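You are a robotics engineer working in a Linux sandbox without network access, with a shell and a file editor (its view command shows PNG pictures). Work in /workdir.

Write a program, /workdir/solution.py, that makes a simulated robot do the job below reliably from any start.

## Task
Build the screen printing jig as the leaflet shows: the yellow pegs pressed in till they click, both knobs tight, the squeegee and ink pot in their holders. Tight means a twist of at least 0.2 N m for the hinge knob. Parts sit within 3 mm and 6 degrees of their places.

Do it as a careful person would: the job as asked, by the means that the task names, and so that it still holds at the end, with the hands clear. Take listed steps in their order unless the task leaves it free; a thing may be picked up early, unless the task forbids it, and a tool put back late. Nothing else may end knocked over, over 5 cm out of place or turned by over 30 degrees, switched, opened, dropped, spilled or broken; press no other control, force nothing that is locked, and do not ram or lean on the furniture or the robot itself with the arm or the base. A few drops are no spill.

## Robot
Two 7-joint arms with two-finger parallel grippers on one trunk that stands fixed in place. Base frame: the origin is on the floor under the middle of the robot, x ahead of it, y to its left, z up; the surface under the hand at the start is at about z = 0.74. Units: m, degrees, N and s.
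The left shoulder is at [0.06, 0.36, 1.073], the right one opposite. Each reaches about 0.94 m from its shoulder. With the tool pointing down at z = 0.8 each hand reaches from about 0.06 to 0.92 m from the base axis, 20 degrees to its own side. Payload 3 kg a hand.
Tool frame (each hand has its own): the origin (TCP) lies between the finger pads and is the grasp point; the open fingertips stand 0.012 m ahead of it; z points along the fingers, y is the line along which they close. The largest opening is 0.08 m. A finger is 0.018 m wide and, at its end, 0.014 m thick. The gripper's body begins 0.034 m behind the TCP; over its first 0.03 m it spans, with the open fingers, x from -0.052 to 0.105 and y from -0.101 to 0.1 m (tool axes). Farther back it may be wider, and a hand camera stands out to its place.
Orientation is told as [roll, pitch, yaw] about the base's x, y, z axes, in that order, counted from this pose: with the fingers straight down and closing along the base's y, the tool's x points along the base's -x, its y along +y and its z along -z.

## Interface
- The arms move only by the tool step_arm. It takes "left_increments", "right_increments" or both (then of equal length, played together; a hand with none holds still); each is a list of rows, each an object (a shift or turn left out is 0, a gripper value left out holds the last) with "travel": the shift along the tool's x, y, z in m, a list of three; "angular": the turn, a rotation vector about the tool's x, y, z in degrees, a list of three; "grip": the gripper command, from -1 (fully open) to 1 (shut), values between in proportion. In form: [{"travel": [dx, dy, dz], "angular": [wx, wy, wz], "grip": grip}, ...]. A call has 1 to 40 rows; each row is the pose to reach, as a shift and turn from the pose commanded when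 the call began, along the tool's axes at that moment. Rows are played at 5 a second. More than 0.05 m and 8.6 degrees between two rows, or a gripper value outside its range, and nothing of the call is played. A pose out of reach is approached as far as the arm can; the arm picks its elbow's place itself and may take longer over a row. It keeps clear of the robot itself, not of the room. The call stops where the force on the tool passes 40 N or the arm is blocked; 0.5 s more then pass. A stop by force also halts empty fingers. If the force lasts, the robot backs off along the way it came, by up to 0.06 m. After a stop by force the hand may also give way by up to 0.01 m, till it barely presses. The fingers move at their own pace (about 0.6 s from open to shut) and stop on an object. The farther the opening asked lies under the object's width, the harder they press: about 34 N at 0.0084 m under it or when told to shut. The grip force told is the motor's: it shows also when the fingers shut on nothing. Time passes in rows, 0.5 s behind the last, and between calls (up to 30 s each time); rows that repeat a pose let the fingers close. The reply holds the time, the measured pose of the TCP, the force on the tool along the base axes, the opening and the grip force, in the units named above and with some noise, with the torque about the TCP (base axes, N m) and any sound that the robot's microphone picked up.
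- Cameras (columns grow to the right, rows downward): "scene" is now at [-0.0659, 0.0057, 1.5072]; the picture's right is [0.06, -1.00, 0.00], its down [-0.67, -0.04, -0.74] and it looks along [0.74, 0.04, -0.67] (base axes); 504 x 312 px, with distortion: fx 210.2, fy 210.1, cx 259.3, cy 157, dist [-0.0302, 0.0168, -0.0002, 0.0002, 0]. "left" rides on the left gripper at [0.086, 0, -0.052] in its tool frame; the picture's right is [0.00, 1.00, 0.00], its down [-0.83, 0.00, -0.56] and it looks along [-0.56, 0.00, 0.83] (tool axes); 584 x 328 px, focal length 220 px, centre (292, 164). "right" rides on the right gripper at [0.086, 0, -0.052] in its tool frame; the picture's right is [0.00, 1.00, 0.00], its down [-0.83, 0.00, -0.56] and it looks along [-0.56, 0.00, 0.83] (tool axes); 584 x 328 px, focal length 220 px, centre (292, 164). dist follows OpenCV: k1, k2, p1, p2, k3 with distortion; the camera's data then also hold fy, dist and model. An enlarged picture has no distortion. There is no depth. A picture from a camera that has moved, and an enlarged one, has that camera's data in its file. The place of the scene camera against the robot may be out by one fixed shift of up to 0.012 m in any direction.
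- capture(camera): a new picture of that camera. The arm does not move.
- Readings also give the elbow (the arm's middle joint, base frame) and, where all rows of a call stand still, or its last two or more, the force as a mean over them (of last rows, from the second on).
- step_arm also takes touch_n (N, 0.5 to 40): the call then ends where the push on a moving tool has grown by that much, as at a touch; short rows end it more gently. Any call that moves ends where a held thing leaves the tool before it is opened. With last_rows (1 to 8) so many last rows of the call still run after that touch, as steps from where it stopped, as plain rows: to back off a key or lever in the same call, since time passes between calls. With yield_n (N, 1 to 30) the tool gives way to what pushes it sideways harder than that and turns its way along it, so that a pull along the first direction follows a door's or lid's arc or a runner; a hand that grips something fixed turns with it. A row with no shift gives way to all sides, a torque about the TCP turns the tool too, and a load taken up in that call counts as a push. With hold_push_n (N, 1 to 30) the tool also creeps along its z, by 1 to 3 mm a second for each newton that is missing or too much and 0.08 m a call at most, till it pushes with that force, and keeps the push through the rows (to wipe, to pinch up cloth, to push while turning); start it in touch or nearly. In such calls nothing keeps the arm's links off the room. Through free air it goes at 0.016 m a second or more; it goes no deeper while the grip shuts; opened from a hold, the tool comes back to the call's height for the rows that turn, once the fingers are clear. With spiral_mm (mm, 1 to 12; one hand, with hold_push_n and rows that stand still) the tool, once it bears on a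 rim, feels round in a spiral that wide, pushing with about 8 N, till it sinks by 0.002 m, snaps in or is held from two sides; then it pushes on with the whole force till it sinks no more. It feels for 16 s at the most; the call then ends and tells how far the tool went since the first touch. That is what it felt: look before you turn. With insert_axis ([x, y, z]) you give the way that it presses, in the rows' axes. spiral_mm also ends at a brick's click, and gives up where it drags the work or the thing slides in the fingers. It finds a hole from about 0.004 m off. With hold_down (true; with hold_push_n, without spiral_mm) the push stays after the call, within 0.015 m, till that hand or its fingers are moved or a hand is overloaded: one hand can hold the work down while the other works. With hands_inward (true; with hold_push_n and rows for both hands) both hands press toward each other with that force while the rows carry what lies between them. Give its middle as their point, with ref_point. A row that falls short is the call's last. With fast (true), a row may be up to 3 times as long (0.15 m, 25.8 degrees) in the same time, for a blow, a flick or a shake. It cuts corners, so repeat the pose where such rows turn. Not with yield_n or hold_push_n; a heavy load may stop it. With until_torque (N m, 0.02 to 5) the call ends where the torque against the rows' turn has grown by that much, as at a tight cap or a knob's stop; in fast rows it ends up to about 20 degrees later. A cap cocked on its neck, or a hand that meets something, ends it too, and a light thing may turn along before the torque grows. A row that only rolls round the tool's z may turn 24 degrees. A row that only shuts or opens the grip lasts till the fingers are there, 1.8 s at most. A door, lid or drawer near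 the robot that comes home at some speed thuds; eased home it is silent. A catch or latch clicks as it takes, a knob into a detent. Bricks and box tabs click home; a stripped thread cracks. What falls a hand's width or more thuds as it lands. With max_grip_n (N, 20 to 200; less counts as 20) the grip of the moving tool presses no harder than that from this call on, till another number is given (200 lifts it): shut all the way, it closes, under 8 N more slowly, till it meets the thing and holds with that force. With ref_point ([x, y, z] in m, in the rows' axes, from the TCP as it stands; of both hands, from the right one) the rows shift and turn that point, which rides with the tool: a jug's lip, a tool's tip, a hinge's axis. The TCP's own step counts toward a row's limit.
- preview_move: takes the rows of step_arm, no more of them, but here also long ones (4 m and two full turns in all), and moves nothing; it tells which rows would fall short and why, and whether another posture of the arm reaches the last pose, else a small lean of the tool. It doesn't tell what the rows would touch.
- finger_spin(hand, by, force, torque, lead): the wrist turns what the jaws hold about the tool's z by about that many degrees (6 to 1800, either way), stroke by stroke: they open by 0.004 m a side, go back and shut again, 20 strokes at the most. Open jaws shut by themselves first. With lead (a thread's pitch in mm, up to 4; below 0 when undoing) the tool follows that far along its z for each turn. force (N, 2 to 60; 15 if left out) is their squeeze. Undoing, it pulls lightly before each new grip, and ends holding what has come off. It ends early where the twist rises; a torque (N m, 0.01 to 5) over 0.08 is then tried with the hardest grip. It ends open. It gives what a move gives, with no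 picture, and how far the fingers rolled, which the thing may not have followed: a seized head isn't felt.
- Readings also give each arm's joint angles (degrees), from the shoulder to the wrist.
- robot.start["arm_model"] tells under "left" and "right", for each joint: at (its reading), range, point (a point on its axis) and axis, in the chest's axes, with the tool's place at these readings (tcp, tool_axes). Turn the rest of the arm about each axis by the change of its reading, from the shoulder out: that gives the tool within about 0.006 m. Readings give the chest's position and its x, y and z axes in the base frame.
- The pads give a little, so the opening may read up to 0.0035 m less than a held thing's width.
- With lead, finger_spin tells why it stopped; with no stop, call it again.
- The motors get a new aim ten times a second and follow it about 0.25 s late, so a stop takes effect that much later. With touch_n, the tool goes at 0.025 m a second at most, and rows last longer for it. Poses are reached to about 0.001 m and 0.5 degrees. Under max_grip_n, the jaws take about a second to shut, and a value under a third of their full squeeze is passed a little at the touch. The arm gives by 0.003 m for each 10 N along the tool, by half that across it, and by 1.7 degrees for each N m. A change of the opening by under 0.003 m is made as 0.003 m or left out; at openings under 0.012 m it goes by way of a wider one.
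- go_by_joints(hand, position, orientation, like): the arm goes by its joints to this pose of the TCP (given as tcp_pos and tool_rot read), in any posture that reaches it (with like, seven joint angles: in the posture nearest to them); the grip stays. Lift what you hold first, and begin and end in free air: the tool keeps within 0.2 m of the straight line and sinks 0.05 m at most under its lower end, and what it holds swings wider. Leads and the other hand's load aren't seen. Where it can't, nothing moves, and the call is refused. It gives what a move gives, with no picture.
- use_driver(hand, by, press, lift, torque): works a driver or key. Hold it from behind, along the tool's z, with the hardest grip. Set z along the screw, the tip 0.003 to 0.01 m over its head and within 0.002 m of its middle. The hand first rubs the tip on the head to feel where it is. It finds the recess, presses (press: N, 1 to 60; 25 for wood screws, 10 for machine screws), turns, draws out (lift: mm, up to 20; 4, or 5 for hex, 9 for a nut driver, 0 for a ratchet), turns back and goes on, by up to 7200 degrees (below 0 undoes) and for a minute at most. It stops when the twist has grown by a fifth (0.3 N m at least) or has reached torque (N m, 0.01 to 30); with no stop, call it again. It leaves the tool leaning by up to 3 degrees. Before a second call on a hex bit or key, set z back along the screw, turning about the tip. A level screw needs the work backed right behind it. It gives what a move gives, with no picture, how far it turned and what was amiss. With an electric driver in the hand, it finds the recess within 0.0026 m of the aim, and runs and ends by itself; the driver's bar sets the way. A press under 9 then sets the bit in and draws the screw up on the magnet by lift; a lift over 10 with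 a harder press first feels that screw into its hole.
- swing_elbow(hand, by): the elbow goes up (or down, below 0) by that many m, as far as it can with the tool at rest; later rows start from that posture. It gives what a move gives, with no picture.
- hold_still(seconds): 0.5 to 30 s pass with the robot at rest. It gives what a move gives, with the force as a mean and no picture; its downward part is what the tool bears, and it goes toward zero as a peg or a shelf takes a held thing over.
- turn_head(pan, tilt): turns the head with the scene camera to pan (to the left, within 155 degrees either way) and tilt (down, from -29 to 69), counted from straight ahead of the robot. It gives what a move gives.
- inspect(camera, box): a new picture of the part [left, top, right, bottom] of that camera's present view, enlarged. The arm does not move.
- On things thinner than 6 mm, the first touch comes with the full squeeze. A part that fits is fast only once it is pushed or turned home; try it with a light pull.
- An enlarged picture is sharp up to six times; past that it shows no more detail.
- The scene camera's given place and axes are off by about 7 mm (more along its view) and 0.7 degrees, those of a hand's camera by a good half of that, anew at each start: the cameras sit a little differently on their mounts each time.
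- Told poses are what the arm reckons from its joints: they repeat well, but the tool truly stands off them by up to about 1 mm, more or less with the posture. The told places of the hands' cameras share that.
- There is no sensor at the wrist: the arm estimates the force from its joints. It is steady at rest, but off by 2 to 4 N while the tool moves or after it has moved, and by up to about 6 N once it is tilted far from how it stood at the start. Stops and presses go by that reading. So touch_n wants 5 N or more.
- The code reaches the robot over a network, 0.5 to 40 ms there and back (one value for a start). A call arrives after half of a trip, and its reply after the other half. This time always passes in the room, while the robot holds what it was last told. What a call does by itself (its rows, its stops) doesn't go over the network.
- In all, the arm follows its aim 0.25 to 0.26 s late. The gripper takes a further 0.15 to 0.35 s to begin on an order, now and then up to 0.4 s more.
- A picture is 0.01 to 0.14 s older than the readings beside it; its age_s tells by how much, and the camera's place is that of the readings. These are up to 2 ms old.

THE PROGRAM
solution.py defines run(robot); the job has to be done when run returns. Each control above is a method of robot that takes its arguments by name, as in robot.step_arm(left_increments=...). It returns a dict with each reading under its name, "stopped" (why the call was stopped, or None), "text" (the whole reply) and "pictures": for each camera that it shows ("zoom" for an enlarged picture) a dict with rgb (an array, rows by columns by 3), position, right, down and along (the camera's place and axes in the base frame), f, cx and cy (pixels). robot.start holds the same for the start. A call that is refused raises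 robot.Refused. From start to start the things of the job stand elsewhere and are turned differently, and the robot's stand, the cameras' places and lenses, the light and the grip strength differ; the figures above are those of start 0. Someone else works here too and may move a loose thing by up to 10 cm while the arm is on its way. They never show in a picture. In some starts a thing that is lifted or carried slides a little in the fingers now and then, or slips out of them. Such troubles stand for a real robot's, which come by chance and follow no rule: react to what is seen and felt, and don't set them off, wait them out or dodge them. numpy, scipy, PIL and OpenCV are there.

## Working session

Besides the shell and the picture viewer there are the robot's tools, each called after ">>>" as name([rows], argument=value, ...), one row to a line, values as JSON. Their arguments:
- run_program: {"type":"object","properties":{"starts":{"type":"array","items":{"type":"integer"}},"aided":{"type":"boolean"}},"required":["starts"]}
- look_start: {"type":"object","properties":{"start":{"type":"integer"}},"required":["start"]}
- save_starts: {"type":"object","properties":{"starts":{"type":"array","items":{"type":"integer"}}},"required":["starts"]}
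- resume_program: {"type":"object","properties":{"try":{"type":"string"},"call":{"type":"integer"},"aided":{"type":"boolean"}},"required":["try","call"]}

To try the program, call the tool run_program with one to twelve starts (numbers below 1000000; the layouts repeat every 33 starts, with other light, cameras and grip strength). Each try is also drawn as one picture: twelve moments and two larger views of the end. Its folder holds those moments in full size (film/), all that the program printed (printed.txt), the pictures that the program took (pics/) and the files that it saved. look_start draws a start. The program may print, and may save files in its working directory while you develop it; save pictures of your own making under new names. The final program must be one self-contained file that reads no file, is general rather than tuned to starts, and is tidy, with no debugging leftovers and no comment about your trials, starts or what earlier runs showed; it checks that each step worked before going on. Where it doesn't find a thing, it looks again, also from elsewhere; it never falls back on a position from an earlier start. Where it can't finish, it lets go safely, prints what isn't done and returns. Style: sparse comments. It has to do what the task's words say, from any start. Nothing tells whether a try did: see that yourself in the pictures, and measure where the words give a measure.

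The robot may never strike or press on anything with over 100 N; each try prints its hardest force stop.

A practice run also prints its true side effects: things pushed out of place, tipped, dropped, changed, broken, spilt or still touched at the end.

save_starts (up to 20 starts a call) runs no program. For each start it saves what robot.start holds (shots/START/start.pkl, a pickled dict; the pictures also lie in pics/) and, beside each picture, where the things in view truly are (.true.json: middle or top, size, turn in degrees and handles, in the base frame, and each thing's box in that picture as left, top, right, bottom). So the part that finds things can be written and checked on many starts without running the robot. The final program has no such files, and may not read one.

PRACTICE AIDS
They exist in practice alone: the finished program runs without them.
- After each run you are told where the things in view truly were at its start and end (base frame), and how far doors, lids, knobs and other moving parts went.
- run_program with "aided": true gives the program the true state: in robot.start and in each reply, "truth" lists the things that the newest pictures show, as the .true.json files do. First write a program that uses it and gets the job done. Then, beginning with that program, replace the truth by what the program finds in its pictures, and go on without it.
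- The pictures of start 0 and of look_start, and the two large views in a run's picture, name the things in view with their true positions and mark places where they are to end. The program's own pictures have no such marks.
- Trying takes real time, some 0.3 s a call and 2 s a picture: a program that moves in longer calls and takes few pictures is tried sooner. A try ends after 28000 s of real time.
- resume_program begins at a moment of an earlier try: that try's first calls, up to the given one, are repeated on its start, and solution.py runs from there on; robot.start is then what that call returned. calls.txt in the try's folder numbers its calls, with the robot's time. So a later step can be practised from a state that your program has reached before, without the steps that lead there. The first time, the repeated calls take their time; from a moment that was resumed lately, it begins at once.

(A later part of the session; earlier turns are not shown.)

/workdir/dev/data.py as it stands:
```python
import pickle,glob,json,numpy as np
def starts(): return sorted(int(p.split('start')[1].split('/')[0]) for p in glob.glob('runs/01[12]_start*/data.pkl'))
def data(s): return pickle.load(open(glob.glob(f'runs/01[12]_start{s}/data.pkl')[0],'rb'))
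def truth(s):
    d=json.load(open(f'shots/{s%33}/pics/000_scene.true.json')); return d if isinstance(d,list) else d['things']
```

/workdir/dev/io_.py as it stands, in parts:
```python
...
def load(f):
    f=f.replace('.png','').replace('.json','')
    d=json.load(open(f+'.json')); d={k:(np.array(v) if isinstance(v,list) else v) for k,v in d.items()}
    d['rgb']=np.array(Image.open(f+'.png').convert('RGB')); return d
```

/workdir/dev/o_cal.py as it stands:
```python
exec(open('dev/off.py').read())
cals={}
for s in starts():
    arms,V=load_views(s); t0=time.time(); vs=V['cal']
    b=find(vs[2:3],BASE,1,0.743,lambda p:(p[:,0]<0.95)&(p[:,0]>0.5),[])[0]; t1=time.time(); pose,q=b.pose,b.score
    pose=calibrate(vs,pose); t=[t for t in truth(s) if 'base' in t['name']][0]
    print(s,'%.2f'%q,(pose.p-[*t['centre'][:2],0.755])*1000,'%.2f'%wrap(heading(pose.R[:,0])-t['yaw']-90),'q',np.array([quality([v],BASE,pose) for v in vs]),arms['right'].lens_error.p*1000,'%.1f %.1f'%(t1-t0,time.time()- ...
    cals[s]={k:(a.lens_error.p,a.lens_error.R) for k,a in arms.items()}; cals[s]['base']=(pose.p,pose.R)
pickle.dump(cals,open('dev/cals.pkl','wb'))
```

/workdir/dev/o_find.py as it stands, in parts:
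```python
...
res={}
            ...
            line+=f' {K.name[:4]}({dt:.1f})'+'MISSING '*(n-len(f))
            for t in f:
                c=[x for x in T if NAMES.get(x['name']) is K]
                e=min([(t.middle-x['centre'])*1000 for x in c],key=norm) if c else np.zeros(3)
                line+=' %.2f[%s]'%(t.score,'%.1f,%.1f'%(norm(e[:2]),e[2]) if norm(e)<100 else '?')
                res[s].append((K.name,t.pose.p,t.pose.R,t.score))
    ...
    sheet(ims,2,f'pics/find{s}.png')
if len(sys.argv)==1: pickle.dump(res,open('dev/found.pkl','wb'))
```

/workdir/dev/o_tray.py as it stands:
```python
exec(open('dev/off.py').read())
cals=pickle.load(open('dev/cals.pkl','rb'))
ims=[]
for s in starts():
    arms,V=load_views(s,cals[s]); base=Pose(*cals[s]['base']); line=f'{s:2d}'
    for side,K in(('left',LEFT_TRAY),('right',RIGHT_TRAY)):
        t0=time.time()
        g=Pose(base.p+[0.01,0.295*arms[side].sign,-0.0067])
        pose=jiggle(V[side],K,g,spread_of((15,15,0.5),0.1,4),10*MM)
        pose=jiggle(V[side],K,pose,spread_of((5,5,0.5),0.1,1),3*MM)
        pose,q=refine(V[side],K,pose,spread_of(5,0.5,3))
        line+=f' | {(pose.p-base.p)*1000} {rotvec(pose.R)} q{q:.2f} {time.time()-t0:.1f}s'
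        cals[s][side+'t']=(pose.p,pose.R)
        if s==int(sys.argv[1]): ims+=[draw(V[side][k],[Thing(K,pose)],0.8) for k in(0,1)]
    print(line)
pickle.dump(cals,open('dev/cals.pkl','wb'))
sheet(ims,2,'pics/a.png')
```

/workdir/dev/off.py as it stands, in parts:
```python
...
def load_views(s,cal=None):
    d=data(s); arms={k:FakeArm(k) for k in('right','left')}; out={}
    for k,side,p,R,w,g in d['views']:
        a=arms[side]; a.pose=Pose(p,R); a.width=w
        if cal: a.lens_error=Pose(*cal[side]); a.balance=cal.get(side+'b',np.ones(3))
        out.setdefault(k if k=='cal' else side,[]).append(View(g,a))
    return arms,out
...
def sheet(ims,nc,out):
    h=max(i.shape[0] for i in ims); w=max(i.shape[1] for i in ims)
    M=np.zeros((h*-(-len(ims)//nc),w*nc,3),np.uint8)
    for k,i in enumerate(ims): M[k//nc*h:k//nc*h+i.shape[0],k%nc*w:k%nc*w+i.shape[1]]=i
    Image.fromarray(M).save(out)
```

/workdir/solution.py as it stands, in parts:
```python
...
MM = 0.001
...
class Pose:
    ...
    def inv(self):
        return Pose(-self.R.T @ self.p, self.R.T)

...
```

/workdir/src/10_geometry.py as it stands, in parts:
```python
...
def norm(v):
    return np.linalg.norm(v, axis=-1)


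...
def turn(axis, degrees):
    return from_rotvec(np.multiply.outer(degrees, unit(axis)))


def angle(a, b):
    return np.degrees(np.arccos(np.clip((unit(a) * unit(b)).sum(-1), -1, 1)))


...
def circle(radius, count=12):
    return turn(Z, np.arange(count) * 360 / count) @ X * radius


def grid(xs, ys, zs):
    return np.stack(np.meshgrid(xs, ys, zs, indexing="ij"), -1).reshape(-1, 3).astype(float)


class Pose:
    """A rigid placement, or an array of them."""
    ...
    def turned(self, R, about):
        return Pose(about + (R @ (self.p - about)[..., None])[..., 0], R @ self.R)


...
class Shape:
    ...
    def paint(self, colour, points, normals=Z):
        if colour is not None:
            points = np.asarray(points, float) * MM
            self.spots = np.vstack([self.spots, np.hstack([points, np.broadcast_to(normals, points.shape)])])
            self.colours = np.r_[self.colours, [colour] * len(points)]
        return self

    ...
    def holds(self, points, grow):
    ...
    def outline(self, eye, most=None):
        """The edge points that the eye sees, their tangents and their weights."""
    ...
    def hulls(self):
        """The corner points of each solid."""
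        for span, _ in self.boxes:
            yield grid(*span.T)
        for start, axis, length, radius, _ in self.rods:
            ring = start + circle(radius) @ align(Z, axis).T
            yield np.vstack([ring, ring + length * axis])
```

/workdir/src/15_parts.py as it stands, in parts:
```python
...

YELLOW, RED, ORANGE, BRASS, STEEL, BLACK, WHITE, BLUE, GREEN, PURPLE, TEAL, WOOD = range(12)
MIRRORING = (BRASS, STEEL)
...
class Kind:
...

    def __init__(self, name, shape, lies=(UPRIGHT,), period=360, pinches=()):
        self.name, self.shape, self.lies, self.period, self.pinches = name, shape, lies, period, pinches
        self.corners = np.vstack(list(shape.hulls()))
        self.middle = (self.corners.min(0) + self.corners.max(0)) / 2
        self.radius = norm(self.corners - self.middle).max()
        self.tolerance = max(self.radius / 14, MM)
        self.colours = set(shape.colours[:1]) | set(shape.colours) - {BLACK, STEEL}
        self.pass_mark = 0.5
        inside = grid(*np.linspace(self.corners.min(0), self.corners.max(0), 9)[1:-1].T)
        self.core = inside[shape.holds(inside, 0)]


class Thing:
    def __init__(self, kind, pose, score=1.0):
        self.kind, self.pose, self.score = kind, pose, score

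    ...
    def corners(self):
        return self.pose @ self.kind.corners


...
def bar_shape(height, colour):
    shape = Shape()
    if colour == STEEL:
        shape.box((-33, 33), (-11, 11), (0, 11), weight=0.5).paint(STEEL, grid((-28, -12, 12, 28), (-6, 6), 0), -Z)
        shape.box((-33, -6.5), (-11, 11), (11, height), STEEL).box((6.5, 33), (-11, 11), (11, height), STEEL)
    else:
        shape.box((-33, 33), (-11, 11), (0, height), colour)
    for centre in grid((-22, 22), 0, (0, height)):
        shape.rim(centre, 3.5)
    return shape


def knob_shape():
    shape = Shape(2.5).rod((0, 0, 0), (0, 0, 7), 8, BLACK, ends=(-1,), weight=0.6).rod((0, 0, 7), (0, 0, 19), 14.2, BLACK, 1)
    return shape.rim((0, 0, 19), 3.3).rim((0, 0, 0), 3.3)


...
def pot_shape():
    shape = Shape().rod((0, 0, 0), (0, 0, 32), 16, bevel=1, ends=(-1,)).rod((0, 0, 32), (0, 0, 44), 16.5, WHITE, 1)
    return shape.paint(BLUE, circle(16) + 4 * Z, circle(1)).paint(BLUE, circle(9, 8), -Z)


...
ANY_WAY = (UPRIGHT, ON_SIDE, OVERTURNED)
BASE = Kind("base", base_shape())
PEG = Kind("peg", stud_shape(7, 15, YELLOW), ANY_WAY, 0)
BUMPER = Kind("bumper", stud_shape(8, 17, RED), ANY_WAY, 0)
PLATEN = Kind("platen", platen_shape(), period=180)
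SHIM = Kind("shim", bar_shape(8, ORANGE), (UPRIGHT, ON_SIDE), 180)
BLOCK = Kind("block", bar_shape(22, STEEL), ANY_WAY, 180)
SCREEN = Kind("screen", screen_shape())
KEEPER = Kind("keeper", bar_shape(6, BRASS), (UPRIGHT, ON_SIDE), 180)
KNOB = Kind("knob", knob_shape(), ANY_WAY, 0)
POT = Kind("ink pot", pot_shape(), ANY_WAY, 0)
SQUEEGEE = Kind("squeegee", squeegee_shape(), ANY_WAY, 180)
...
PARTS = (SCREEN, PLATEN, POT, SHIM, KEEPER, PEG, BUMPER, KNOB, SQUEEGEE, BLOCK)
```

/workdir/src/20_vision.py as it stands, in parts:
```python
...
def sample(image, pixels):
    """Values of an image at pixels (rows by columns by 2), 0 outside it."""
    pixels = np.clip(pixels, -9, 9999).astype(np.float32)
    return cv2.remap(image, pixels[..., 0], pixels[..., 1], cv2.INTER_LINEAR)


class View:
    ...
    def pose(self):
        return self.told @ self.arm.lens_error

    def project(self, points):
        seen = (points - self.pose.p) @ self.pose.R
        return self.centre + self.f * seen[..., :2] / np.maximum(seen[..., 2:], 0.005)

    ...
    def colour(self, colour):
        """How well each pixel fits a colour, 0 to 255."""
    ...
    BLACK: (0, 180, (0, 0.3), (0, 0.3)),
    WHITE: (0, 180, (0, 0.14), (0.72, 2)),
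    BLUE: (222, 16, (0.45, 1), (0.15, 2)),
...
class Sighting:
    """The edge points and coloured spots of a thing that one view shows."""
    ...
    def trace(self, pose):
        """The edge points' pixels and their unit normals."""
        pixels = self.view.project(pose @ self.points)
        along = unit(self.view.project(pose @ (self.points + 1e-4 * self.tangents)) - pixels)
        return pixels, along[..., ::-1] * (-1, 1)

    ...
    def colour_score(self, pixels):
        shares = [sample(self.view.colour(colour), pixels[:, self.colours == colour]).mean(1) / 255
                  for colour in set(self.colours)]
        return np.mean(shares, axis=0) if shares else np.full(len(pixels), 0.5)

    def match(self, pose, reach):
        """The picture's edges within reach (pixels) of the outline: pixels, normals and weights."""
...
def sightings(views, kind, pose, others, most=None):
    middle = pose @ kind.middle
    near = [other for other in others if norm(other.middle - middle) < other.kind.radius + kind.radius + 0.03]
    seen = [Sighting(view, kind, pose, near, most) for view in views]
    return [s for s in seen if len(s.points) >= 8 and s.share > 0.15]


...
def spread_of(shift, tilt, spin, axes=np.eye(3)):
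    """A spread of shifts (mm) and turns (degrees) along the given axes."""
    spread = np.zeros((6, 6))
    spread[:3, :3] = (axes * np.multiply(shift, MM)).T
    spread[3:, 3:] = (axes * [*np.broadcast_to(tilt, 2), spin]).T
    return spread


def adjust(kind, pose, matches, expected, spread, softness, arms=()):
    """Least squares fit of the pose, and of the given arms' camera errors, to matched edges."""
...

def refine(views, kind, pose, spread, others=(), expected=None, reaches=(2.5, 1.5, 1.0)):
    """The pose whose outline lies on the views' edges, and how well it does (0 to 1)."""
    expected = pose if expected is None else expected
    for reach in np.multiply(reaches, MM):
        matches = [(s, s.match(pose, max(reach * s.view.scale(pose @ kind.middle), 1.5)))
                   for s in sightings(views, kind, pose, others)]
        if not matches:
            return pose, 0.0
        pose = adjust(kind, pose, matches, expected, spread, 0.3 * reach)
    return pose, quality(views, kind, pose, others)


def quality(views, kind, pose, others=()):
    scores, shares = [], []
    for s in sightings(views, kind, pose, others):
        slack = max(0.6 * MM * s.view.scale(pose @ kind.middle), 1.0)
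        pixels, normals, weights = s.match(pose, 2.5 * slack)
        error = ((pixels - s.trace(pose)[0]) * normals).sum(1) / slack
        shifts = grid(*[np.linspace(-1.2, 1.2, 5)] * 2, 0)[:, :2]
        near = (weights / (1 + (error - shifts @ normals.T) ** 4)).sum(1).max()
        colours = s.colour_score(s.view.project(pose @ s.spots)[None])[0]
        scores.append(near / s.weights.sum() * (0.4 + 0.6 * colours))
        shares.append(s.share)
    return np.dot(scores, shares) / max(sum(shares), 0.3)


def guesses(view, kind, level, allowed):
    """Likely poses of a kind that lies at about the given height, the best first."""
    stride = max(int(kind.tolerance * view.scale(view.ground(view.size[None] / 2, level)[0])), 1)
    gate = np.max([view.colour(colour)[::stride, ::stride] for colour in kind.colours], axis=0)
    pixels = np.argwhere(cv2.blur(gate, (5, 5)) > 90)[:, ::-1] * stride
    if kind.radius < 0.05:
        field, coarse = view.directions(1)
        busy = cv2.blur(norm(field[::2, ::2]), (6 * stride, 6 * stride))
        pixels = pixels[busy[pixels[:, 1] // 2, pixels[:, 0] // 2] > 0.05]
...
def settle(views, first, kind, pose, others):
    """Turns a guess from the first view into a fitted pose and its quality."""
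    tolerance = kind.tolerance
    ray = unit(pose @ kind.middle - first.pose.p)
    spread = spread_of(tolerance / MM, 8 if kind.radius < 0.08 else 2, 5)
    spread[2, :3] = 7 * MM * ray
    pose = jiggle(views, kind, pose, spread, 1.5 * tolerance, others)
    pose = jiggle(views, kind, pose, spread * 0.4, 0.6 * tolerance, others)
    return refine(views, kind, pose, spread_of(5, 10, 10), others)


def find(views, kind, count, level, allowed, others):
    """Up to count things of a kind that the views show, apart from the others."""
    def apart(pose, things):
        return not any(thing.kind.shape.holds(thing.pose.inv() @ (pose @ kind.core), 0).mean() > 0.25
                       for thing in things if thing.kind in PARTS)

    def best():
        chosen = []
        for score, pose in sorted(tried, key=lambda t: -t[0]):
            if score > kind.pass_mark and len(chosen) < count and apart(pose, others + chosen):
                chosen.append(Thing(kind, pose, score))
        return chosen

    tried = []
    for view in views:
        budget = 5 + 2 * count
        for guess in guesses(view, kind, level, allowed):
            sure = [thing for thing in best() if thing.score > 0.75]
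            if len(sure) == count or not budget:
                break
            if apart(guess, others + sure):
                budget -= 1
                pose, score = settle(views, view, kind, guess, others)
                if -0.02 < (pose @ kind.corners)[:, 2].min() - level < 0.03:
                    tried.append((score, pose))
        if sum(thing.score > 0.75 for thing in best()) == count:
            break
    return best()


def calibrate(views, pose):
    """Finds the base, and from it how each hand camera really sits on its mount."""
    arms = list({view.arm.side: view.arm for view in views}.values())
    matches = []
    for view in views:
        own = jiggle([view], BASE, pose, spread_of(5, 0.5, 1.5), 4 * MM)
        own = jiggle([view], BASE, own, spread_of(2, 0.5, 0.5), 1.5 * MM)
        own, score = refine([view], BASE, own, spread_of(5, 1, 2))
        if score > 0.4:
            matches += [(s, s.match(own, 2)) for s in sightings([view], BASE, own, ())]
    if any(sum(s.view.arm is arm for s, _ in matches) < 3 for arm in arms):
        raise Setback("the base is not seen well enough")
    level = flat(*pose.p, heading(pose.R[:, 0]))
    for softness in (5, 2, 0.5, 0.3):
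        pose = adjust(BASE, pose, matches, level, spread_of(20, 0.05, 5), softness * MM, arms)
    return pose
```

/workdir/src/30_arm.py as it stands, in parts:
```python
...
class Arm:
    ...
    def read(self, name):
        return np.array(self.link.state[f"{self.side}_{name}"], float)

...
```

```bash
cd /workdir; python3 - <<'EOF'
p='src/20_vision.py'; s=open(p).read()
s=s.replace('''        scores.append(near / s.weights.sum() * (0.4 + 0.6 * colours))
''','''        scores.append(near / s.weights.sum() * (0.4 + 0.6 * colours) * (1 - min(3 * spill(s.view, kind, pose), 0.5)))
''')
s=s.replace('''def quality(views''','''def spill(view, kind, pose):
    """How much of a vivid kind's colour shows right around its outline."""
    if kind.shape.colours[0] not in (YELLOW, RED, ORANGE):
        return 0.0
    scale = view.scale(pose @ kind.middle) * MM
    corner = view.project(pose @ kind.corners).min(0) - 6 * scale
    cells = np.ones((int(2 * kind.radius / MM + 14) * 2,) * 2, np.uint8)
    for hull in kind.shape.hulls():
        cv2.fillConvexPoly(cells, cv2.convexHull(np.int32(2 * (view.project(pose @ hull) - corner) / scale)), 0)
    away = cv2.distanceTransform(cells, cv2.DIST_L2, 3) / 2
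    ring = np.argwhere((away > 2) & (away < 4))[:, ::-1] * scale / 2 + corner
    return sample(view.colour(kind.shape.colours[0]), ring[None]).mean() / 255 if len(ring) else 0.0


def quality(views''')
s=s.replace("    return best()\n","    DEBUG[:] = tried\n    return best()\n")
s+="\nDEBUG=[]\n"
open(p,'w').write(s)
p='dev/o_find.py'; s=open(p).read()
s=s.replace('''            for t in f:
''','''            wrong=[q for q,P in DEBUG if all(norm(P@K.middle-t.middle)>0.015 for t in f)]
            near=[q for q,P in DEBUG if any(norm(P@K.middle-t.middle)<0.015 and (norm(P@K.middle-t.middle)>0.003 or min(angle(P.R[:,2],t.pose.R[:,2]),180*(K not in(SHIM,KEEPER))+angle(P.R[:,2],-t.pose.R[:,2]))>20) for t in f)]
            line+=' w%.2f n%.2f'%(max(wrong+[0]),max(near+[0]))
            for t in f:
''').replace('''line+=' %.2f[%s]'%(t.score,'%.1f,%.1f'%(norm(e[:2]),e[2]) if norm(e)<100 else '?')''','''line+=' %.2f'%t.score+('[%.1f,%.1f]'%(norm(e[:2]),e[2]) if 3.5<norm(e)<100 else '')''')
s=s.replace("if len(sys.argv)==1: pickle.dump(res,open('dev/found.pkl','wb'))","    pickle.dump(res[s],open(f'dev/found{s}.pkl','wb'))")
open(p,'w').write(s)
EOF
python3 dev/o_col.py >/dev/null; python3 dev/o_tray.py 4 >/dev/null; (python3 dev/o_find.py 0 1 2 3 4 5 6 > /tmp/a.txt &  python3 dev/o_find.py 7 8 9 10 11 12 13 > /tmp/b.txt; wait); cat /tmp/a.txt /tmp/b.txt | sed 's/ w0.00//g; s/ n0.00//g; s/([0-9.]*)//g; s/0\././g'
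```

```text
 0l scre .75 ink  .78 shim .86 keep .81 knob .80 bloc .79
 0r plat .78 sque w.68 .68 shim .84 keep .77 peg n.58 .82 .76 .75 bump .91 knob .78 bloc w.31 n.63 .66
 1l scre .77 ink  w.33 n.31 .71 shim .97 keep .90 knob .80 bloc w.34 n.68 .69
 1r plat .80 sque .89 shim .90 keep .85 peg n.65 .95 .80 .80 bump .93 knob .83 bloc n.73 .75
 2l scre w.38 n.14 .73 ink  w.13 .81 shim .86 keep .82 knob .80 bloc n.72 .75
 2r plat .82 sque .78 shim .91 keep .81 peg .97 .95 .78 bump .93 knob .83 bloc w.43 n.62 .69
 3l scre .77 ink  w.34 n.28 .72 shim .96 keep .87 knob .86 bloc n.73 .75
 3r plat .79 sque .76 shim .94 keep .93 peg n.31 .84 .81 .81 bump .95 knob .84 bloc w.30 n.70 .74
 4l scre .81 ink  w.25 n.34 .73 shim .94 keep .81 knob .81 bloc .78
 4r plat .80 sque .79 shim .82 keep .79 peg n.64 .93 .85 .75 bump .91 knob .81 bloc .77
 5l scre w.38 n.42 .75 ink  .75 shim .76 keep .76 knob w.40 n.49 .63 bloc w.65 .77
 5r plat .78 sque .83 shim .85 keep .76 peg w.15 n.68 .92 .75 .74 bump .78 knob .75 bloc w.31 n.63 .70
 6l scre .77 ink  w.25 n.43 .74 shim .82 keep w.25 n.55 .72 knob w.36 n.51 .74 bloc w.27 n.59 .62
 6r plat .83 sque .80 shim .89 keep .86 peg .82 .77 .76 bump .91 knob .79 bloc n.70 .78
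 7l scre .79 ink  w.34 n.46 .75 shim .87 keep n.52 .77 knob .77 bloc w.52 n.64 .71
 7r plat .83 sque w.41 .71 shim .89 keep .78 peg n.39 .84 .76 .75 bump .91 knob .76 bloc w.31 n.72 .74
 8l scre .78 ink  .76 shim .82 keep .85 knob .81 bloc w.48 n.71 .74
 8r plat .84 sque .80 shim .90 keep .91 peg n.36 .84 .81 .73 bump .94 knob .76 bloc w.50 n.47 .52
 9l scre .78 ink  .79 shim .82 keep .84 knob .82 bloc w.63 n.69 .71
 9r plat .80 sque .76 shim .81 keep .87 peg n.43 .74 .72 .70 bump .89 knob n.53 .72 bloc w.25 n.70 .71
10l scre .76 ink  w.28 n.36 .71 shim .86 keep .79 knob .81 bloc w.50 n.69 .74
10r plat .76 sque w.55 .77 shim .89 keep .82 peg n.46 .75 .72 .68 bump .93 knob w.16 n.57 .75 bloc w.29 n.73 .75
11l scre w.60 n.06 .75 ink  w.26 n.33 .74 shim .92 keep .85 knob .77 bloc w.56 n.71 .74
11r plat .79 sque w.46 .76 shim .88 keep .85 peg n.70 .96 .78 .75 bump .93 knob .80 bloc w.58 n.72 .73
12l scre .77 ink  w.36 n.28 .74 shim .85 keep .89 knob .84 bloc n.72 .76
12r plat .76 sque .79 shim .87 keep .91 peg n.42 .81 .76 .75 bump .94 knob .81 bloc w.29 n.68 .71
13l scre w.40 .80 ink  w.25 n.36 .72 shim .84 keep .94 knob .83 bloc .76
13r plat .78 sque w.60 .79[33.5,-4.8] shim .92 keep .96 peg n.43 .87 .82 .74 bump .95 knob .82 bloc n.72 .75
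```

```bash
cd /workdir; cat > dev/o_crop.py <<'EOF'
exec(open('dev/off.py').read())
cals=pickle.load(open('dev/cals.pkl','rb'))
ims=[]; KINDS={k.name:k for k in PARTS}
for a in sys.argv[1:]:
    s,side,name=a.split(','); s=int(s); side={'l':'left','r':'right'}[side]
    arms,V=load_views(s,cals[s]); by=cals[s]['base'][0][1]
    n,p,R,q=[f for f in pickle.load(open(f'dev/found{s}.pkl','rb')) if f[0].startswith(name) and (f[1][1]>by)==(side=='left')][0]
    t=Thing(KINDS[n],Pose(p,R))
    for v in V[side]:
        c=v.project(t.middle); k=150/(t.kind.radius*1.15*v.scale(t.middle)); M=np.c_[k*np.eye(2),150-k*c]
        im=cv2.warpAffine(v.rgb,M,(300,300),flags=cv2.INTER_CUBIC); im2=im.copy()
        S=Sighting(v,t.kind,t.pose)
        for q in v.project(t.pose@S.points)*k+M[:,2]: cv2.circle(im2,(int(q[0]*16),int(q[1]*16)),16,(255,0,255),-1,cv2.LINE_AA,4)
        ims+=[im,im2]
sheet(ims,6,'pics/a.png')
EOF
python3 dev/o_crop.py 8,r,block 6,l,block 11,r,block 13,r,sque 0,r,sque
```

```text
(no output)
```

View /workdir/pics/a.png

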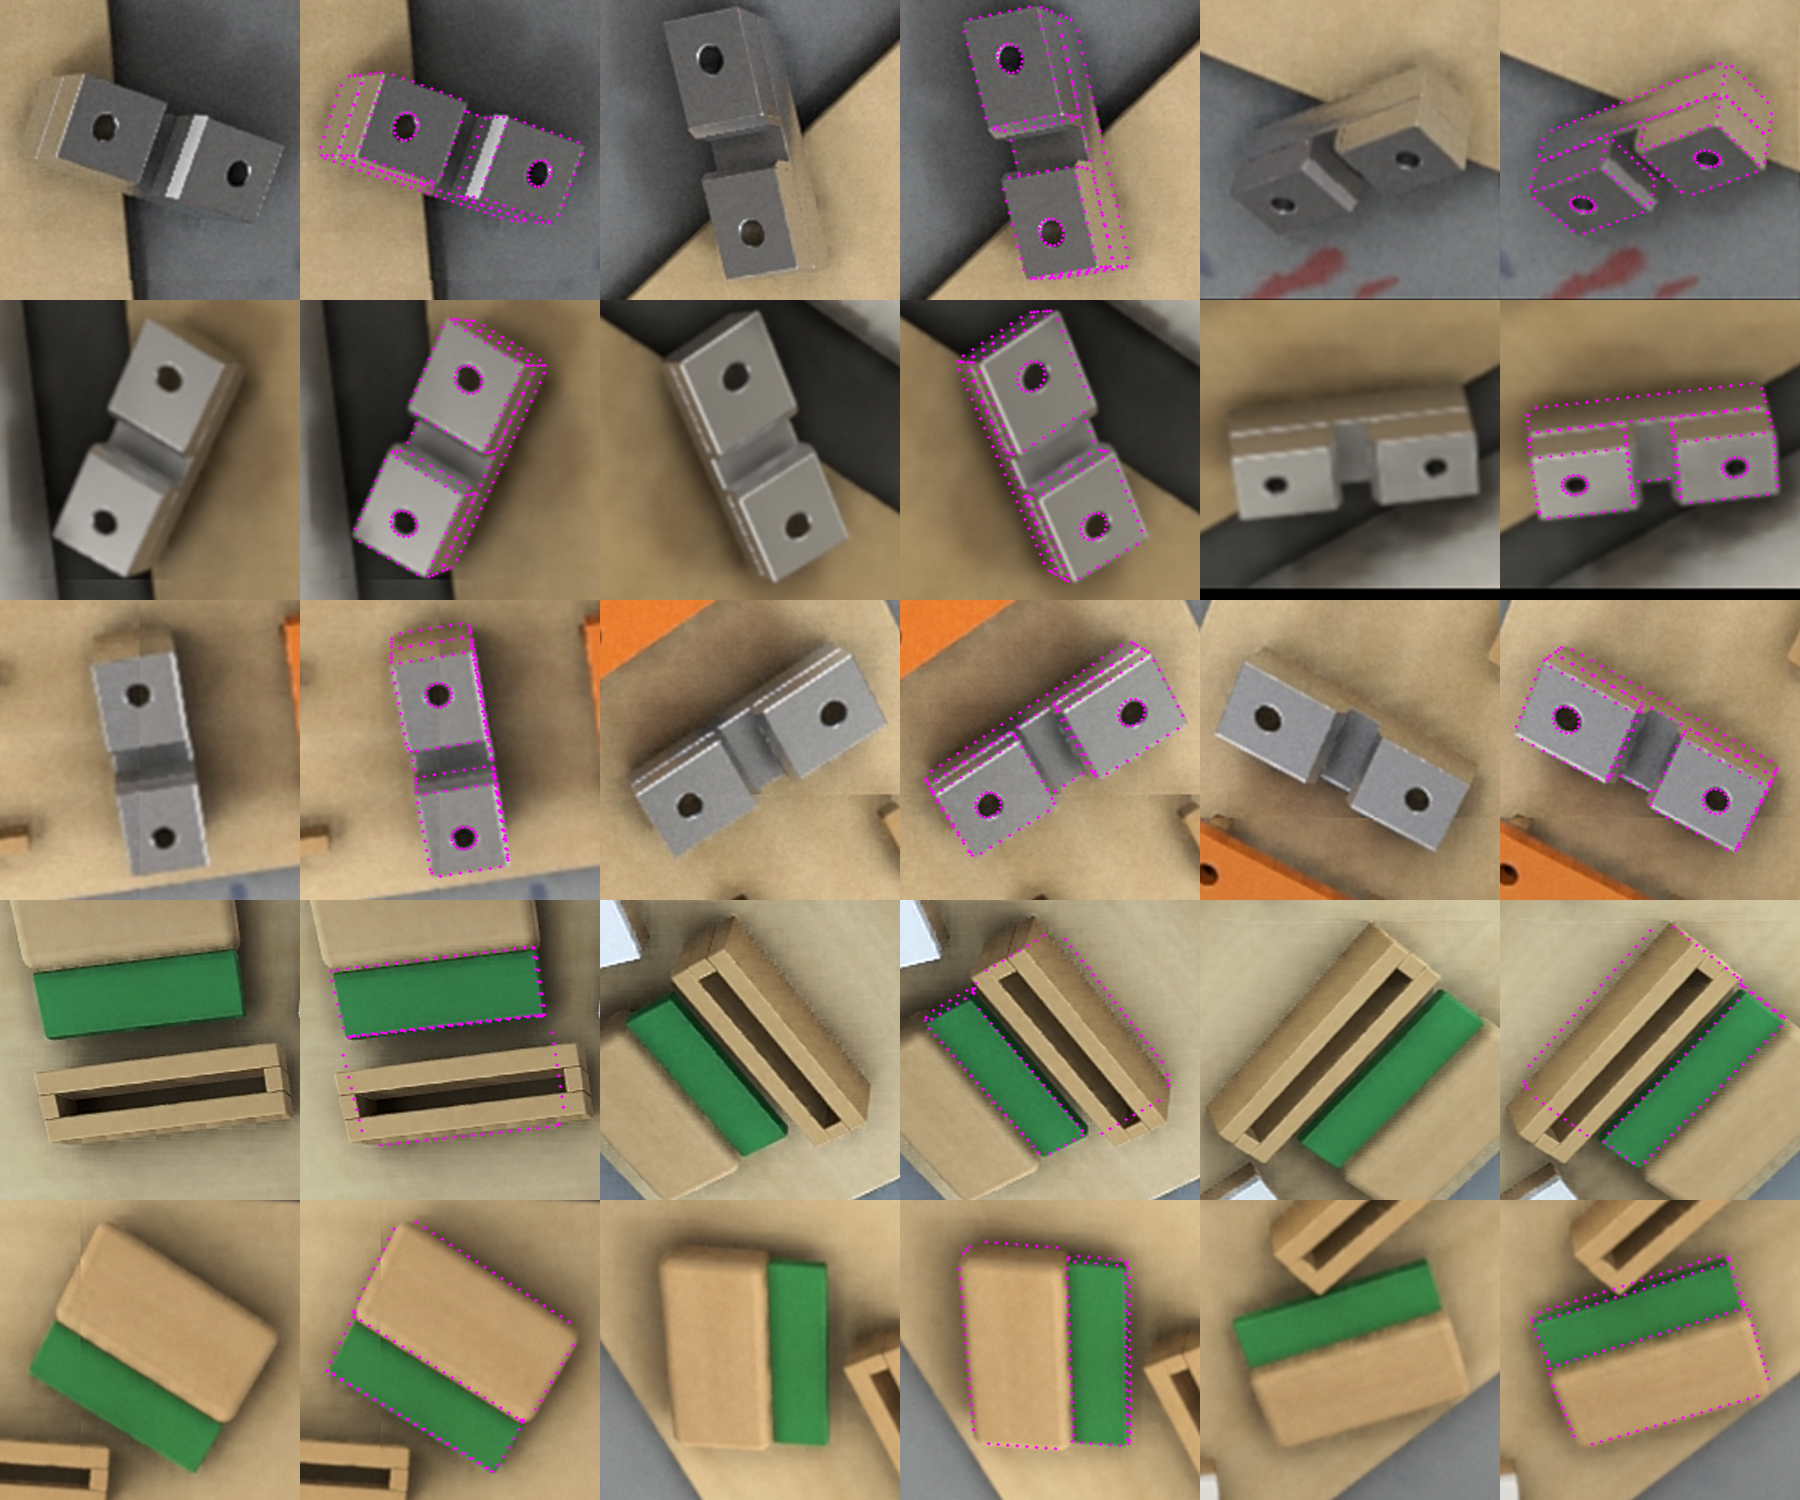

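```bash
cd /workdir; python3 - <<'EOF'
p='src/20_vision.py'; s=open(p).read()
a=s.index('def refine('); b=s.index('def spill(')
s=s[:a]+'''def refine(views, kind, pose, spread, others=(), expected=None, reaches=(2.5, 1.5, 1.0)):
    """The thing whose outline lies on the views' edges, starting from a pose."""
    expected = pose if expected is None else expected
    for reach in np.multiply(reaches, MM):
        matches = [(s, s.match(pose, max(reach * s.view.scale(pose @ kind.middle), 1.5)))
                   for s in sightings(views, kind, pose, others)]
        if matches:
            pose = adjust(kind, pose, matches, expected, spread, 0.3 * reach)
    return rate(views, kind, pose, others)


'''+s[b:]
a=s.index('def quality('); b=s.index('def guesses(')
s=s[:a]+'''def rate(views, kind, pose, others=()):
    """A thing at the pose, with how well (score, 0 to 1) and by how many edges (evidence) the views bear it out."""
    scores, shares, evidence = [], [], 0.0
    for s in sightings(views, kind, pose, others):
        slack = max(0.6 * MM * s.view.scale(pose @ kind.middle), 1.0)
        pixels, normals, weights = s.match(pose, 2.5 * slack)
        error = ((pixels - s.trace(pose)[0]) * normals).sum(1) / slack
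        shifts = grid(*[np.linspace(-1.2, 1.2, 5)] * 2, 0)[:, :2]
        near = (weights / (1 + (error - shifts @ normals.T) ** 4)).sum(1).max() / s.weights.sum()
        colours = s.colour_score(s.view.project(pose @ s.spots)[None])[0]
        scores.append(near * (0.4 + 0.6 * colours) * (1 - min(3 * spill(s.view, kind, pose), 0.5)))
        shares.append(s.share)
        evidence += (scores[-1] - 0.35) * s.weights.sum()
    return Thing(kind, pose, np.dot(scores, shares) / max(sum(shares), 0.3), evidence)


'''+s[b:]
s=s.replace('"""Turns a guess from the first view into a fitted pose and its quality."""','"""Turns a guess from the first view into a fitted thing."""')
a=s.index('def find('); b=s.index('def calibrate(')
s=s[:a]+'''def find(views, kind, count, level, allowed, others):
    """Up to count things of a kind that the views show, apart from the others."""
    def apart(pose, things):
        return all(thing.kind.shape.holds(thing.pose.inv() @ (pose @ kind.core), 0).mean() < 0.3 for thing in things)

    def best():
        chosen = []
        for thing in sorted(tried, key=lambda t: -t.evidence):
            low = thing.corners[:, 2].min() - level
            if len(chosen) < count and thing.score > 0.48 and -0.02 < low < 0.03 and apart(thing.pose, others + chosen):
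                chosen.append(thing)
        return chosen

    def sure():
        return [thing for thing in best() if thing.score > 0.7]

    tried, parts = [], [thing for thing in others if thing.kind in PARTS]
    for view in views:
        budget = 5 + 2 * count
        for guess in guesses(view, kind, level, allowed) if len(sure()) < count else ():
            if budget and (len(sure()) < count or budget > 3) and apart(guess, parts + sure()):
                budget -= 1
                tried.append(settle(views, view, kind, guess, others))
    for thing in best():
        for roll in kind.twins:
            twin = thing.pose.turned(turn(thing.pose.R[:, 0], roll), thing.middle)
            tried.append(refine(views, kind, twin, spread_of(5, 10, 10), others))
    DEBUG[:] = tried
    return best()


'''+s[b:]
s=s.replace('''        own, score = refine([view], BASE, own, spread_of(5, 1, 2))
        if score > 0.4:
            matches += [(s, s.match(own, 2)) for s in sightings([view], BASE, own, ())]''','''        own = refine([view], BASE, own, spread_of(5, 1, 2))
        if own.score > 0.4:
            matches += [(s, s.match(own.pose, 2)) for s in sightings([view], BASE, own.pose, ())]''')
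s=s.replace("not in (YELLOW, RED, ORANGE)","not in (YELLOW, RED, ORANGE, GREEN)")
open(p,'w').write(s)
p='src/15_parts.py'; s=open(p).read()
s=s.replace("period=360, pinches=()):","period=360, twins=(), pinches=()):").replace("        self.pass_mark = 0.5\n","        self.twins = twins\n")
s=s.replace('''    def __init__(self, kind, pose, score=1.0):
        self.kind, self.pose, self.score = kind, pose, score''','''    def __init__(self, kind, pose, score=1.0, evidence=0.0):
        self.kind, self.pose, self.score, self.evidence = kind, pose, score, evidence''')
s=s.replace("bar_shape(22, STEEL), ANY_WAY, 180)","bar_shape(22, STEEL), ANY_WAY, 180, (90, 180, 270))").replace("knob_shape(), ANY_WAY, 0)","knob_shape(), ANY_WAY, 0, (180,))").replace("YELLOW), ANY_WAY, 0)","YELLOW), ANY_WAY, 0, (180,))").replace("RED), ANY_WAY, 0)","RED), ANY_WAY, 0, (180,))").replace("pot_shape(), ANY_WAY, 0)","pot_shape(), ANY_WAY, 0, (180,))")
s=s.replace('''(6.5, 33), (-11, 11), (11, height), STEEL)
''','''(6.5, 33), (-11, 11), (11, height), STEEL)
        for z, normal in ((0, -Z), (height, Z)):
            shape.paint(BLACK, grid((-23, -21, 21, 23), (-1, 1), z), normal)
''')
open(p,'w').write(s)
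p='dev/o_find.py'; s=open(p).read()
a=s.index("            wrong="); b=s.index("            for t in f:")
s=s[:a]+'''            wrong=[q.evidence for q in DEBUG if all(norm(q.middle-t.middle)>0.015 for t in f)]
            near=[q.evidence/t.evidence for q in DEBUG for t in f if norm(q.middle-t.middle)<0.015 and (norm(q.middle-t.middle)>0.003 or min(angle(q.pose.R[:,2],t.pose.R[:,2]),180*(K not in(SHIM,KEEPER))+angle(q.pose.R[:,2],-t.pose.R[:,2]))>20)]
            w=max(wrong+[0])/min([t.evidence for t in f]+[1e9]); n_=max(near+[0])
            line+=(' w%.2f'%w)*bool(w>0.4)+(' n%.2f'%n_)*bool(n_>0.6)
'''+s[b:]
s=s.replace("line+=' %.2f'%t.score+","line+=' %.2f'%t.score+(' t%.0f'%angle(t.pose.R[:,2],Z))*bool(angle(t.pose.R[:,2],Z)>5 and K not in(PEG,))+")
open(p,'w').write(s)
p='dev/o_tray.py'; s=open(p).read()
s=s.replace("pose,q=refine(V[side],K,pose,spread_of(5,0.5,3))","t=refine(V[side],K,pose,spread_of(5,0.5,3)); pose,q=t.pose,t.score")
open(p,'w').write(s)
p='dev/o_cal.py'; s=open(p).read()
s=s.replace("quality([v],BASE,pose)","rate([v],BASE,pose).score")
open(p,'w').write(s)
EOF
(python3 dev/o_find.py 0 1 2 3 4 5 6 > /tmp/a.txt &  python3 dev/o_find.py 7 8 9 10 11 12 13 > /tmp/b.txt; wait); cat /tmp/a.txt /tmp/b.txt | sed 's/ w0.00//g; s/ n0.00//g; s/([0-2][0-9.]*)//g; s/0\././g'
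```

```text
 0l scre .75 ink  .78 shim .86 t11 keep .81 knob .80 bloc(6.3) w.69 n.71 .66
 0r plat .78 sque(6.6) w.84 .68 t91 shim .84 keep .77 peg n.74 .75 .76 .82 bump n.76 .91 knob .78 bloc(7.4) n.68 .55
 1l scre .77 ink  .71 shim .97 keep .90 t9 knob .80 bloc(6.7) w.85 n.74 .57
 1r plat .80 sque .88 t76 shim .90 keep .85 peg n.76 .80 .80 .95 bump n.73 .93 knob .83 bloc(6.8) n.85 .55
 2l scre .73 ink  .72 shim .86 t12 keep .82 knob .80 bloc(6.3) w.55 n.77 .70
 2r plat .82 sque .78 shim .91 keep .81 peg n.86 .97 .78 .95 bump n.75 .93 knob .83 bloc(7.3) n.65 .62
 3l scre .77 ink  .72 shim .96 t25 keep .87 t9 knob .86 bloc(6.6) n.72 .69
 3r plat .79 sque .76 t90 shim .94 keep .93 peg .84 .81 .81 bump n.78 .95 knob .84 bloc(8.2) n.67 .60
 4l scre .81 ink  .73 shim .94 keep .81 knob .81 bloc(7.1) n.78 .59
 4r plat .80 sque w.56 .79 t90 shim .82 t12 keep .79 peg n.72 .85 .93 .75 bump n.81 .91 knob .81 bloc(6.3) n.99 .54 t91
 5l scre .75 ink  .75 shim .76 keep .76 knob(3.1) .63 bloc(6.8) w.76 .61
 5r plat .78 t9 sque .83 t73 shim .85 keep .76 peg n.84 .92 .72 .72 bump .78 t91 knob .75 bloc(6.3) n.61 .62
 6l scre .77 ink  .74 shim .82 keep .71 t9 knob .73 bloc(6.0) n.67 .57
 6r plat .83 sque .80 shim .89 keep .86 peg .82 .77 .76 bump n.82 .91 knob .79 bloc(6.6) n.90 .57
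 7l scre .79 ink  .74 shim .87 keep .77 t8 knob .77 bloc(6.6) n.62 .58 t8
 7r plat .83 t16 sque .71 shim .89 keep .78 peg .84 .75 .74 bump n.85 .91 knob .76 bloc(7.3) n.74 .57
 8l scre .78 ink  .76 shim .82 keep .86 knob .81 bloc(7.3) n.69 .66
 8r plat .84 sque .80 shim .90 keep .91 peg .81 .73 .84 bump n.83 .94 knob .76 bloc(7.7) w.43 .51 t12
 9l scre .78 ink  .79 shim .82 t6 keep .84 knob .82 bloc(6.3) w.51 n.73 .64
 9r plat .80 sque .76 shim .81 keep .87 peg .74 .72 .70 bump n.78 .89 knob .72 bloc(6.6) n.75 .64
10l scre .76 ink  .71 shim .86 keep .79 knob .81 bloc(6.2) n.79 .53
10r plat .76 sque .77 shim .89 keep .82 peg .75 .72 .68 bump n.72 .93 knob .75 bloc(6.7) n.74 .56
11l scre w.56 .75 ink  .74 shim .92 keep .85 t10 knob .77 bloc(7.7) w.47 n.67 .58
11r plat .79 sque .76 t93 shim .88 keep .85 peg n.84 .96 .78 .70 bump .93 knob .80 bloc(7.7) w.56 n.82 .57
12l scre .77 ink  .72 shim .85 keep .89 knob .84 bloc(6.2) w.67 n.69 .62
12r plat .76 sque(6.7)MISSING  shim .87 t16 keep .91 peg .81 .75 .75 bump n.73 .94 knob .81 bloc(7.1) n.68 .57
13l scre .80 ink  .72 shim .84 keep .94 knob .83 bloc(6.6) w.75 n.70 .62
13r plat .78 sque(7.2) w.96 .61 t77 shim .92 keep .96 peg .87 .82 .74 bump .95 knob .82 bloc(6.5) n.70 .59
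```

```bash
cd /workdir; python3 - <<'EOF'
p='src/20_vision.py'; s=open(p).read()
s=s.replace("(pose @ kind.core), 0).mean() < 0.3","(pose @ kind.core), -MM).mean() < 0.25")
s=s.replace("    WHITE: (0","    DARK: (0, 180, (0, 1), (0, 0.33)),\n    WHITE: (0")
open(p,'w').write(s)
p='src/15_parts.py'; s=open(p).read()
s=s.replace("BLACK, WHITE, BLUE, GREEN, PURPLE, TEAL, WOOD = range(12)","BLACK, DARK, WHITE, BLUE, GREEN, PURPLE, TEAL, WOOD = range(13)").replace("shape.paint(BLACK, grid((-23","shape.paint(DARK, grid((-23").replace("- {BLACK, STEEL}","- {BLACK, DARK, STEEL}")
open(p,'w').write(s)
EOF
(python3 dev/o_find.py 0 1 4 8 > /tmp/a.txt &  python3 dev/o_find.py 10 12 13 6 > /tmp/b.txt; wait); cat /tmp/a.txt /tmp/b.txt | sed 's/ w0.00//g; s/ n0.00//g; s/([0-2][0-9.]*)//g; s/0\././g'
cat > /tmp/v.py <<'EOF'
exec(open('dev/off.py').read())
ims=[]
for s in (0,4,7):
    d=data(s); ims+=[d['views'][1][5][0][0]['rgb'],d['views'][8][5][0][0]['rgb'],cv2.resize(d['scene']['rgb'][60:224,110:402],None,fx=2,fy=2,interpolation=cv2.INTER_CUBIC)]
sheet(ims,3,'pics/a.png')
EOF
python3 /tmp/v.py
```

```text
 0l scre .75 ink  .78 shim .86 t11 keep .81 knob .80 bloc n.71 .78
 0r plat .78 sque(6.0) w.84 .68 t91 shim .84 keep .77 peg n.72 .75 .76 .83 bump n.76 .91 knob .78 bloc(6.6) n.70 .66
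 1l scre .77 ink  .71 shim .97 keep .90 t9 knob .80 bloc(6.2) w.55 n.75 .69
 1r plat .80 sque .88 t76 shim .90 keep .85 peg n.76 .80 .80 .95 bump n.73 .93 knob .83 bloc n.81 .73
 4l scre .81 ink  .73 shim .94 keep .81 knob .81 bloc n.79 .78
 4r plat .80 sque w.56 .79 t90 shim .82 t12 keep .79 peg n.73 .85 .93 .75 bump n.81 .91 knob .81 bloc n.73 .77
 8l scre .78 ink  .76 shim .82 keep .86 knob .81 bloc n.71 .74
 8r plat .84 sque .80 shim .90 keep .91 peg n.93 .81 .73 .84 bump n.83 .94 knob .76 bloc(7.1) w.41 .52 t13
10l scre .76 ink  .71 shim .86 keep .79 knob .81 bloc n.67 .74
10r plat .76 sque .77 shim .89 keep .82 peg .75 .72 .68 bump n.72 .93 knob .75 bloc n.76 .75
12l scre .77 ink  .72 shim .85 keep .89 knob .84 bloc n.70 .76
12r plat .76 sque(6.1)MISSING  shim .87 t16 keep .91 peg .81 .75 .75 bump n.73 .94 knob .81 bloc n.69 .72
13l scre .80 ink  .72 shim .84 keep .94 knob .83 bloc n.70 .76
13r plat .78 sque(6.1) w.96 .61 t77 shim .92 keep .96 peg .87 .82 .74 bump .95 knob .82 bloc n.75 .75
 6l scre .77 ink  .74 shim .82 keep .71 t9 knob .73 bloc(5.9) n.71 .62
 6r plat .83 sque .80 shim .89 keep .86 peg .82 .77 .76 bump n.82 .91 knob .79 bloc .78
```

View /workdir/pics/a.png

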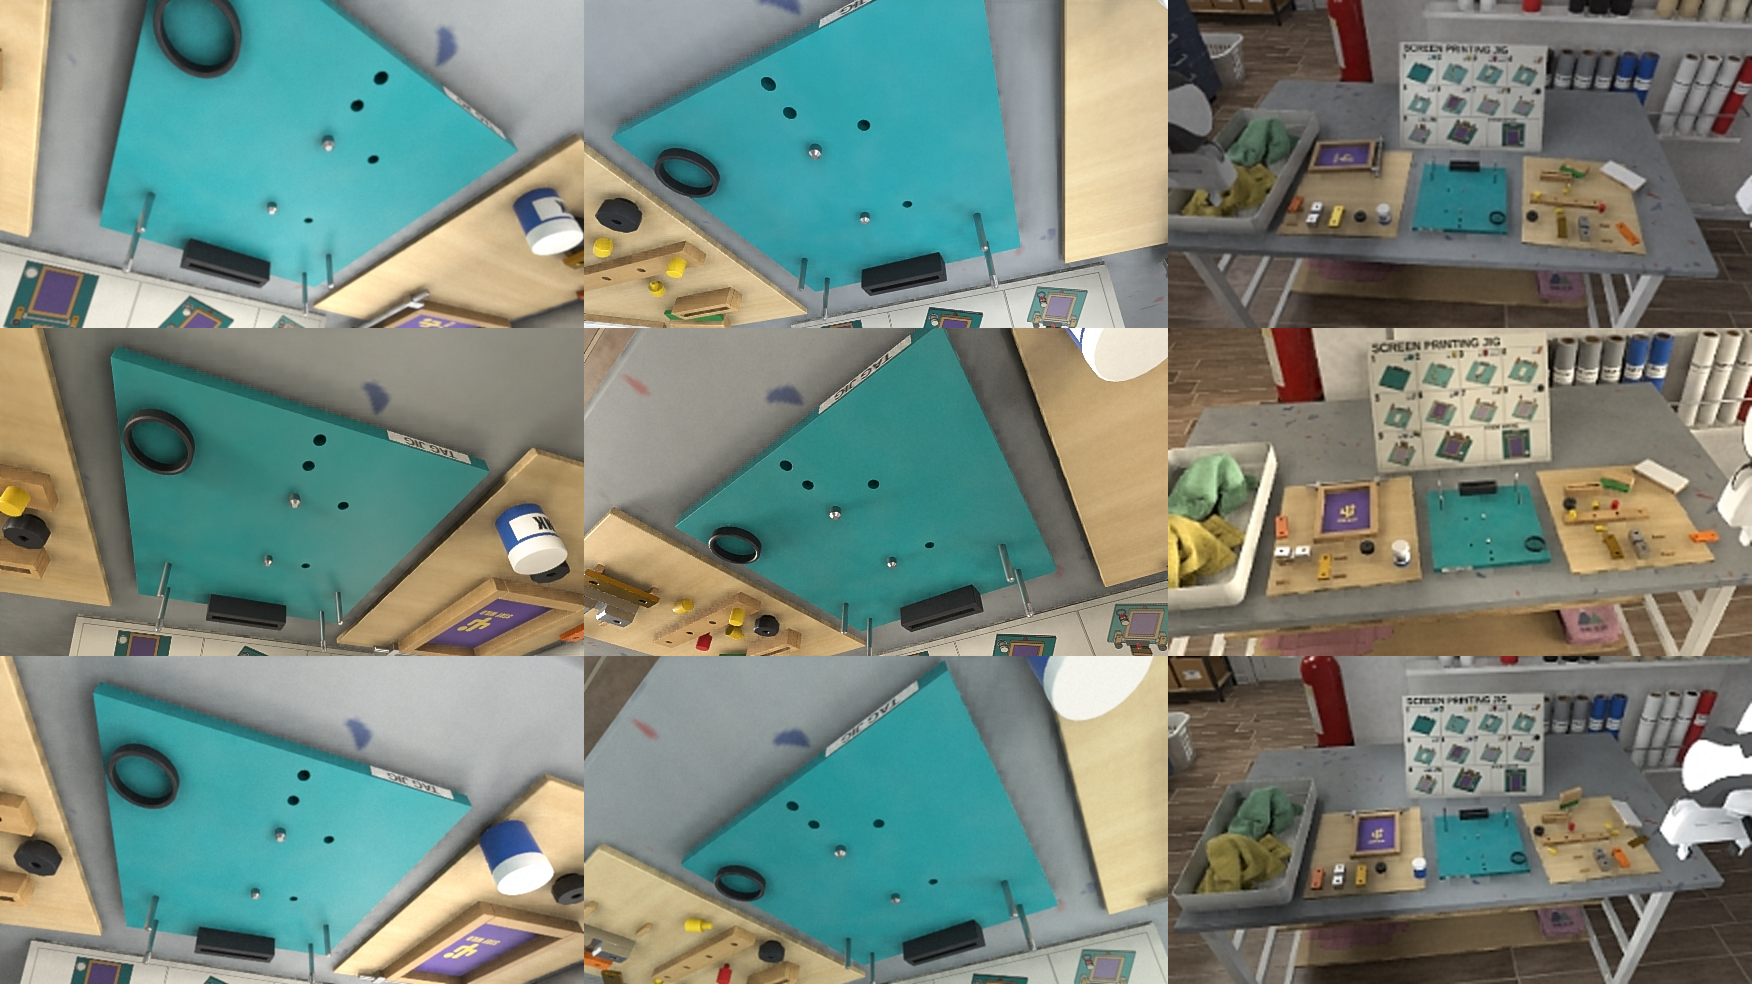

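```bash
cd /workdir; cat > /tmp/v.py <<'EOF'
exec(open('dev/off.py').read())
cals=pickle.load(open('dev/cals.pkl','rb'))
for s in (12,13):
    arms,V=load_views(s,cals[s]); base=Pose(*cals[s]['base']); T=[t for t in truth(s) if 'sque' in t['name']][0]; print(T)
    tray=Thing(RIGHT_TRAY,Pose(*cals[s]['rightt'])); things=[Thing(BASE,base),tray]
    f=find(V['right'],SQUEEGEE,1,0.7483,lambda p:(np.abs(p[:,0]-tray.pose.p[0])<0.22)&(np.abs(p[:,1]-tray.pose.p[1]+0.02)<0.2),things)
    for t in sorted(DEBUG,key=lambda t:-t.evidence)[:7]: print((t.middle-T['centre'])*1000,t.pose.R[:,2],'%.2f %.0f'%(t.score,t.evidence),RIGHT_TRAY.shape.holds(tray.pose.inv()@(t.pose@SQUEEGEE.core),-MM).mean())
EOF
python3 /tmp/v.py
```

```text
{'name': 'tag squeegee', 'centre': [0.812, -0.185, 0.777], 'size': [0.072, 0.018, 0.055], 'yaw': -90.0, 'tilt': 0, 'foot_top_z': [0.75, 0.805], 'box': [298, 138, 312, 146]}
[ 1.13  0.58 -2.21] [0.03 0.01 1.  ] 0.79 58 0.3170731707317073
[ 1.13  0.56 -2.13] [0.03 0.01 1.  ] 0.79 58 0.3170731707317073
[ 0.91  0.32 -3.63] [0.04 0.01 1.  ] 0.77 47 0.3170731707317073
[-90.04  -5.95 -26.66] [0.06 0.   1.  ] 0.63 25 0.5121951219512195
[-90.7  -21.75 -26.59] [0.09 0.   1.  ] 0.61 23 0.5121951219512195
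[-82.49 -48.68 -23.38] [-0.3  -0.01  0.95] 0.45 21 0.289198606271777
[-91.61 -13.55 -26.16] [0.12 0.06 0.99] 0.56 20 0.46689895470383275
{'name': 'tag squeegee', 'centre': [0.866, -0.283, 0.757], 'size': [0.072, 0.018, 0.055], 'yaw': 87.0, 'tilt': 90, 'foot_top_z': [0.748, 0.766], 'box': [312, 130, 329, 138]}
[0.89 0.01 1.98] [ 0.97 -0.06  0.22] 0.61 98 0.0
[-33.37   2.62  -4.81] [-0.99  0.06 -0.13] 0.79 95 0.5017421602787456
[-33.39   2.61  -4.77] [-0.99  0.06 -0.13] 0.79 95 0.5017421602787456
[-33.41   2.61  -4.72] [-0.99  0.06 -0.13] 0.79 95 0.49825783972125437
[-0.21 -0.14  3.31] [ 0.97 -0.06  0.23] 0.60 90 0.0
[ 0.03 -0.25  2.97] [ 0.97 -0.06  0.23] 0.60 90 0.0
[-0.04 -0.16  3.04] [ 0.97 -0.06  0.23] 0.60 88 0.0
```

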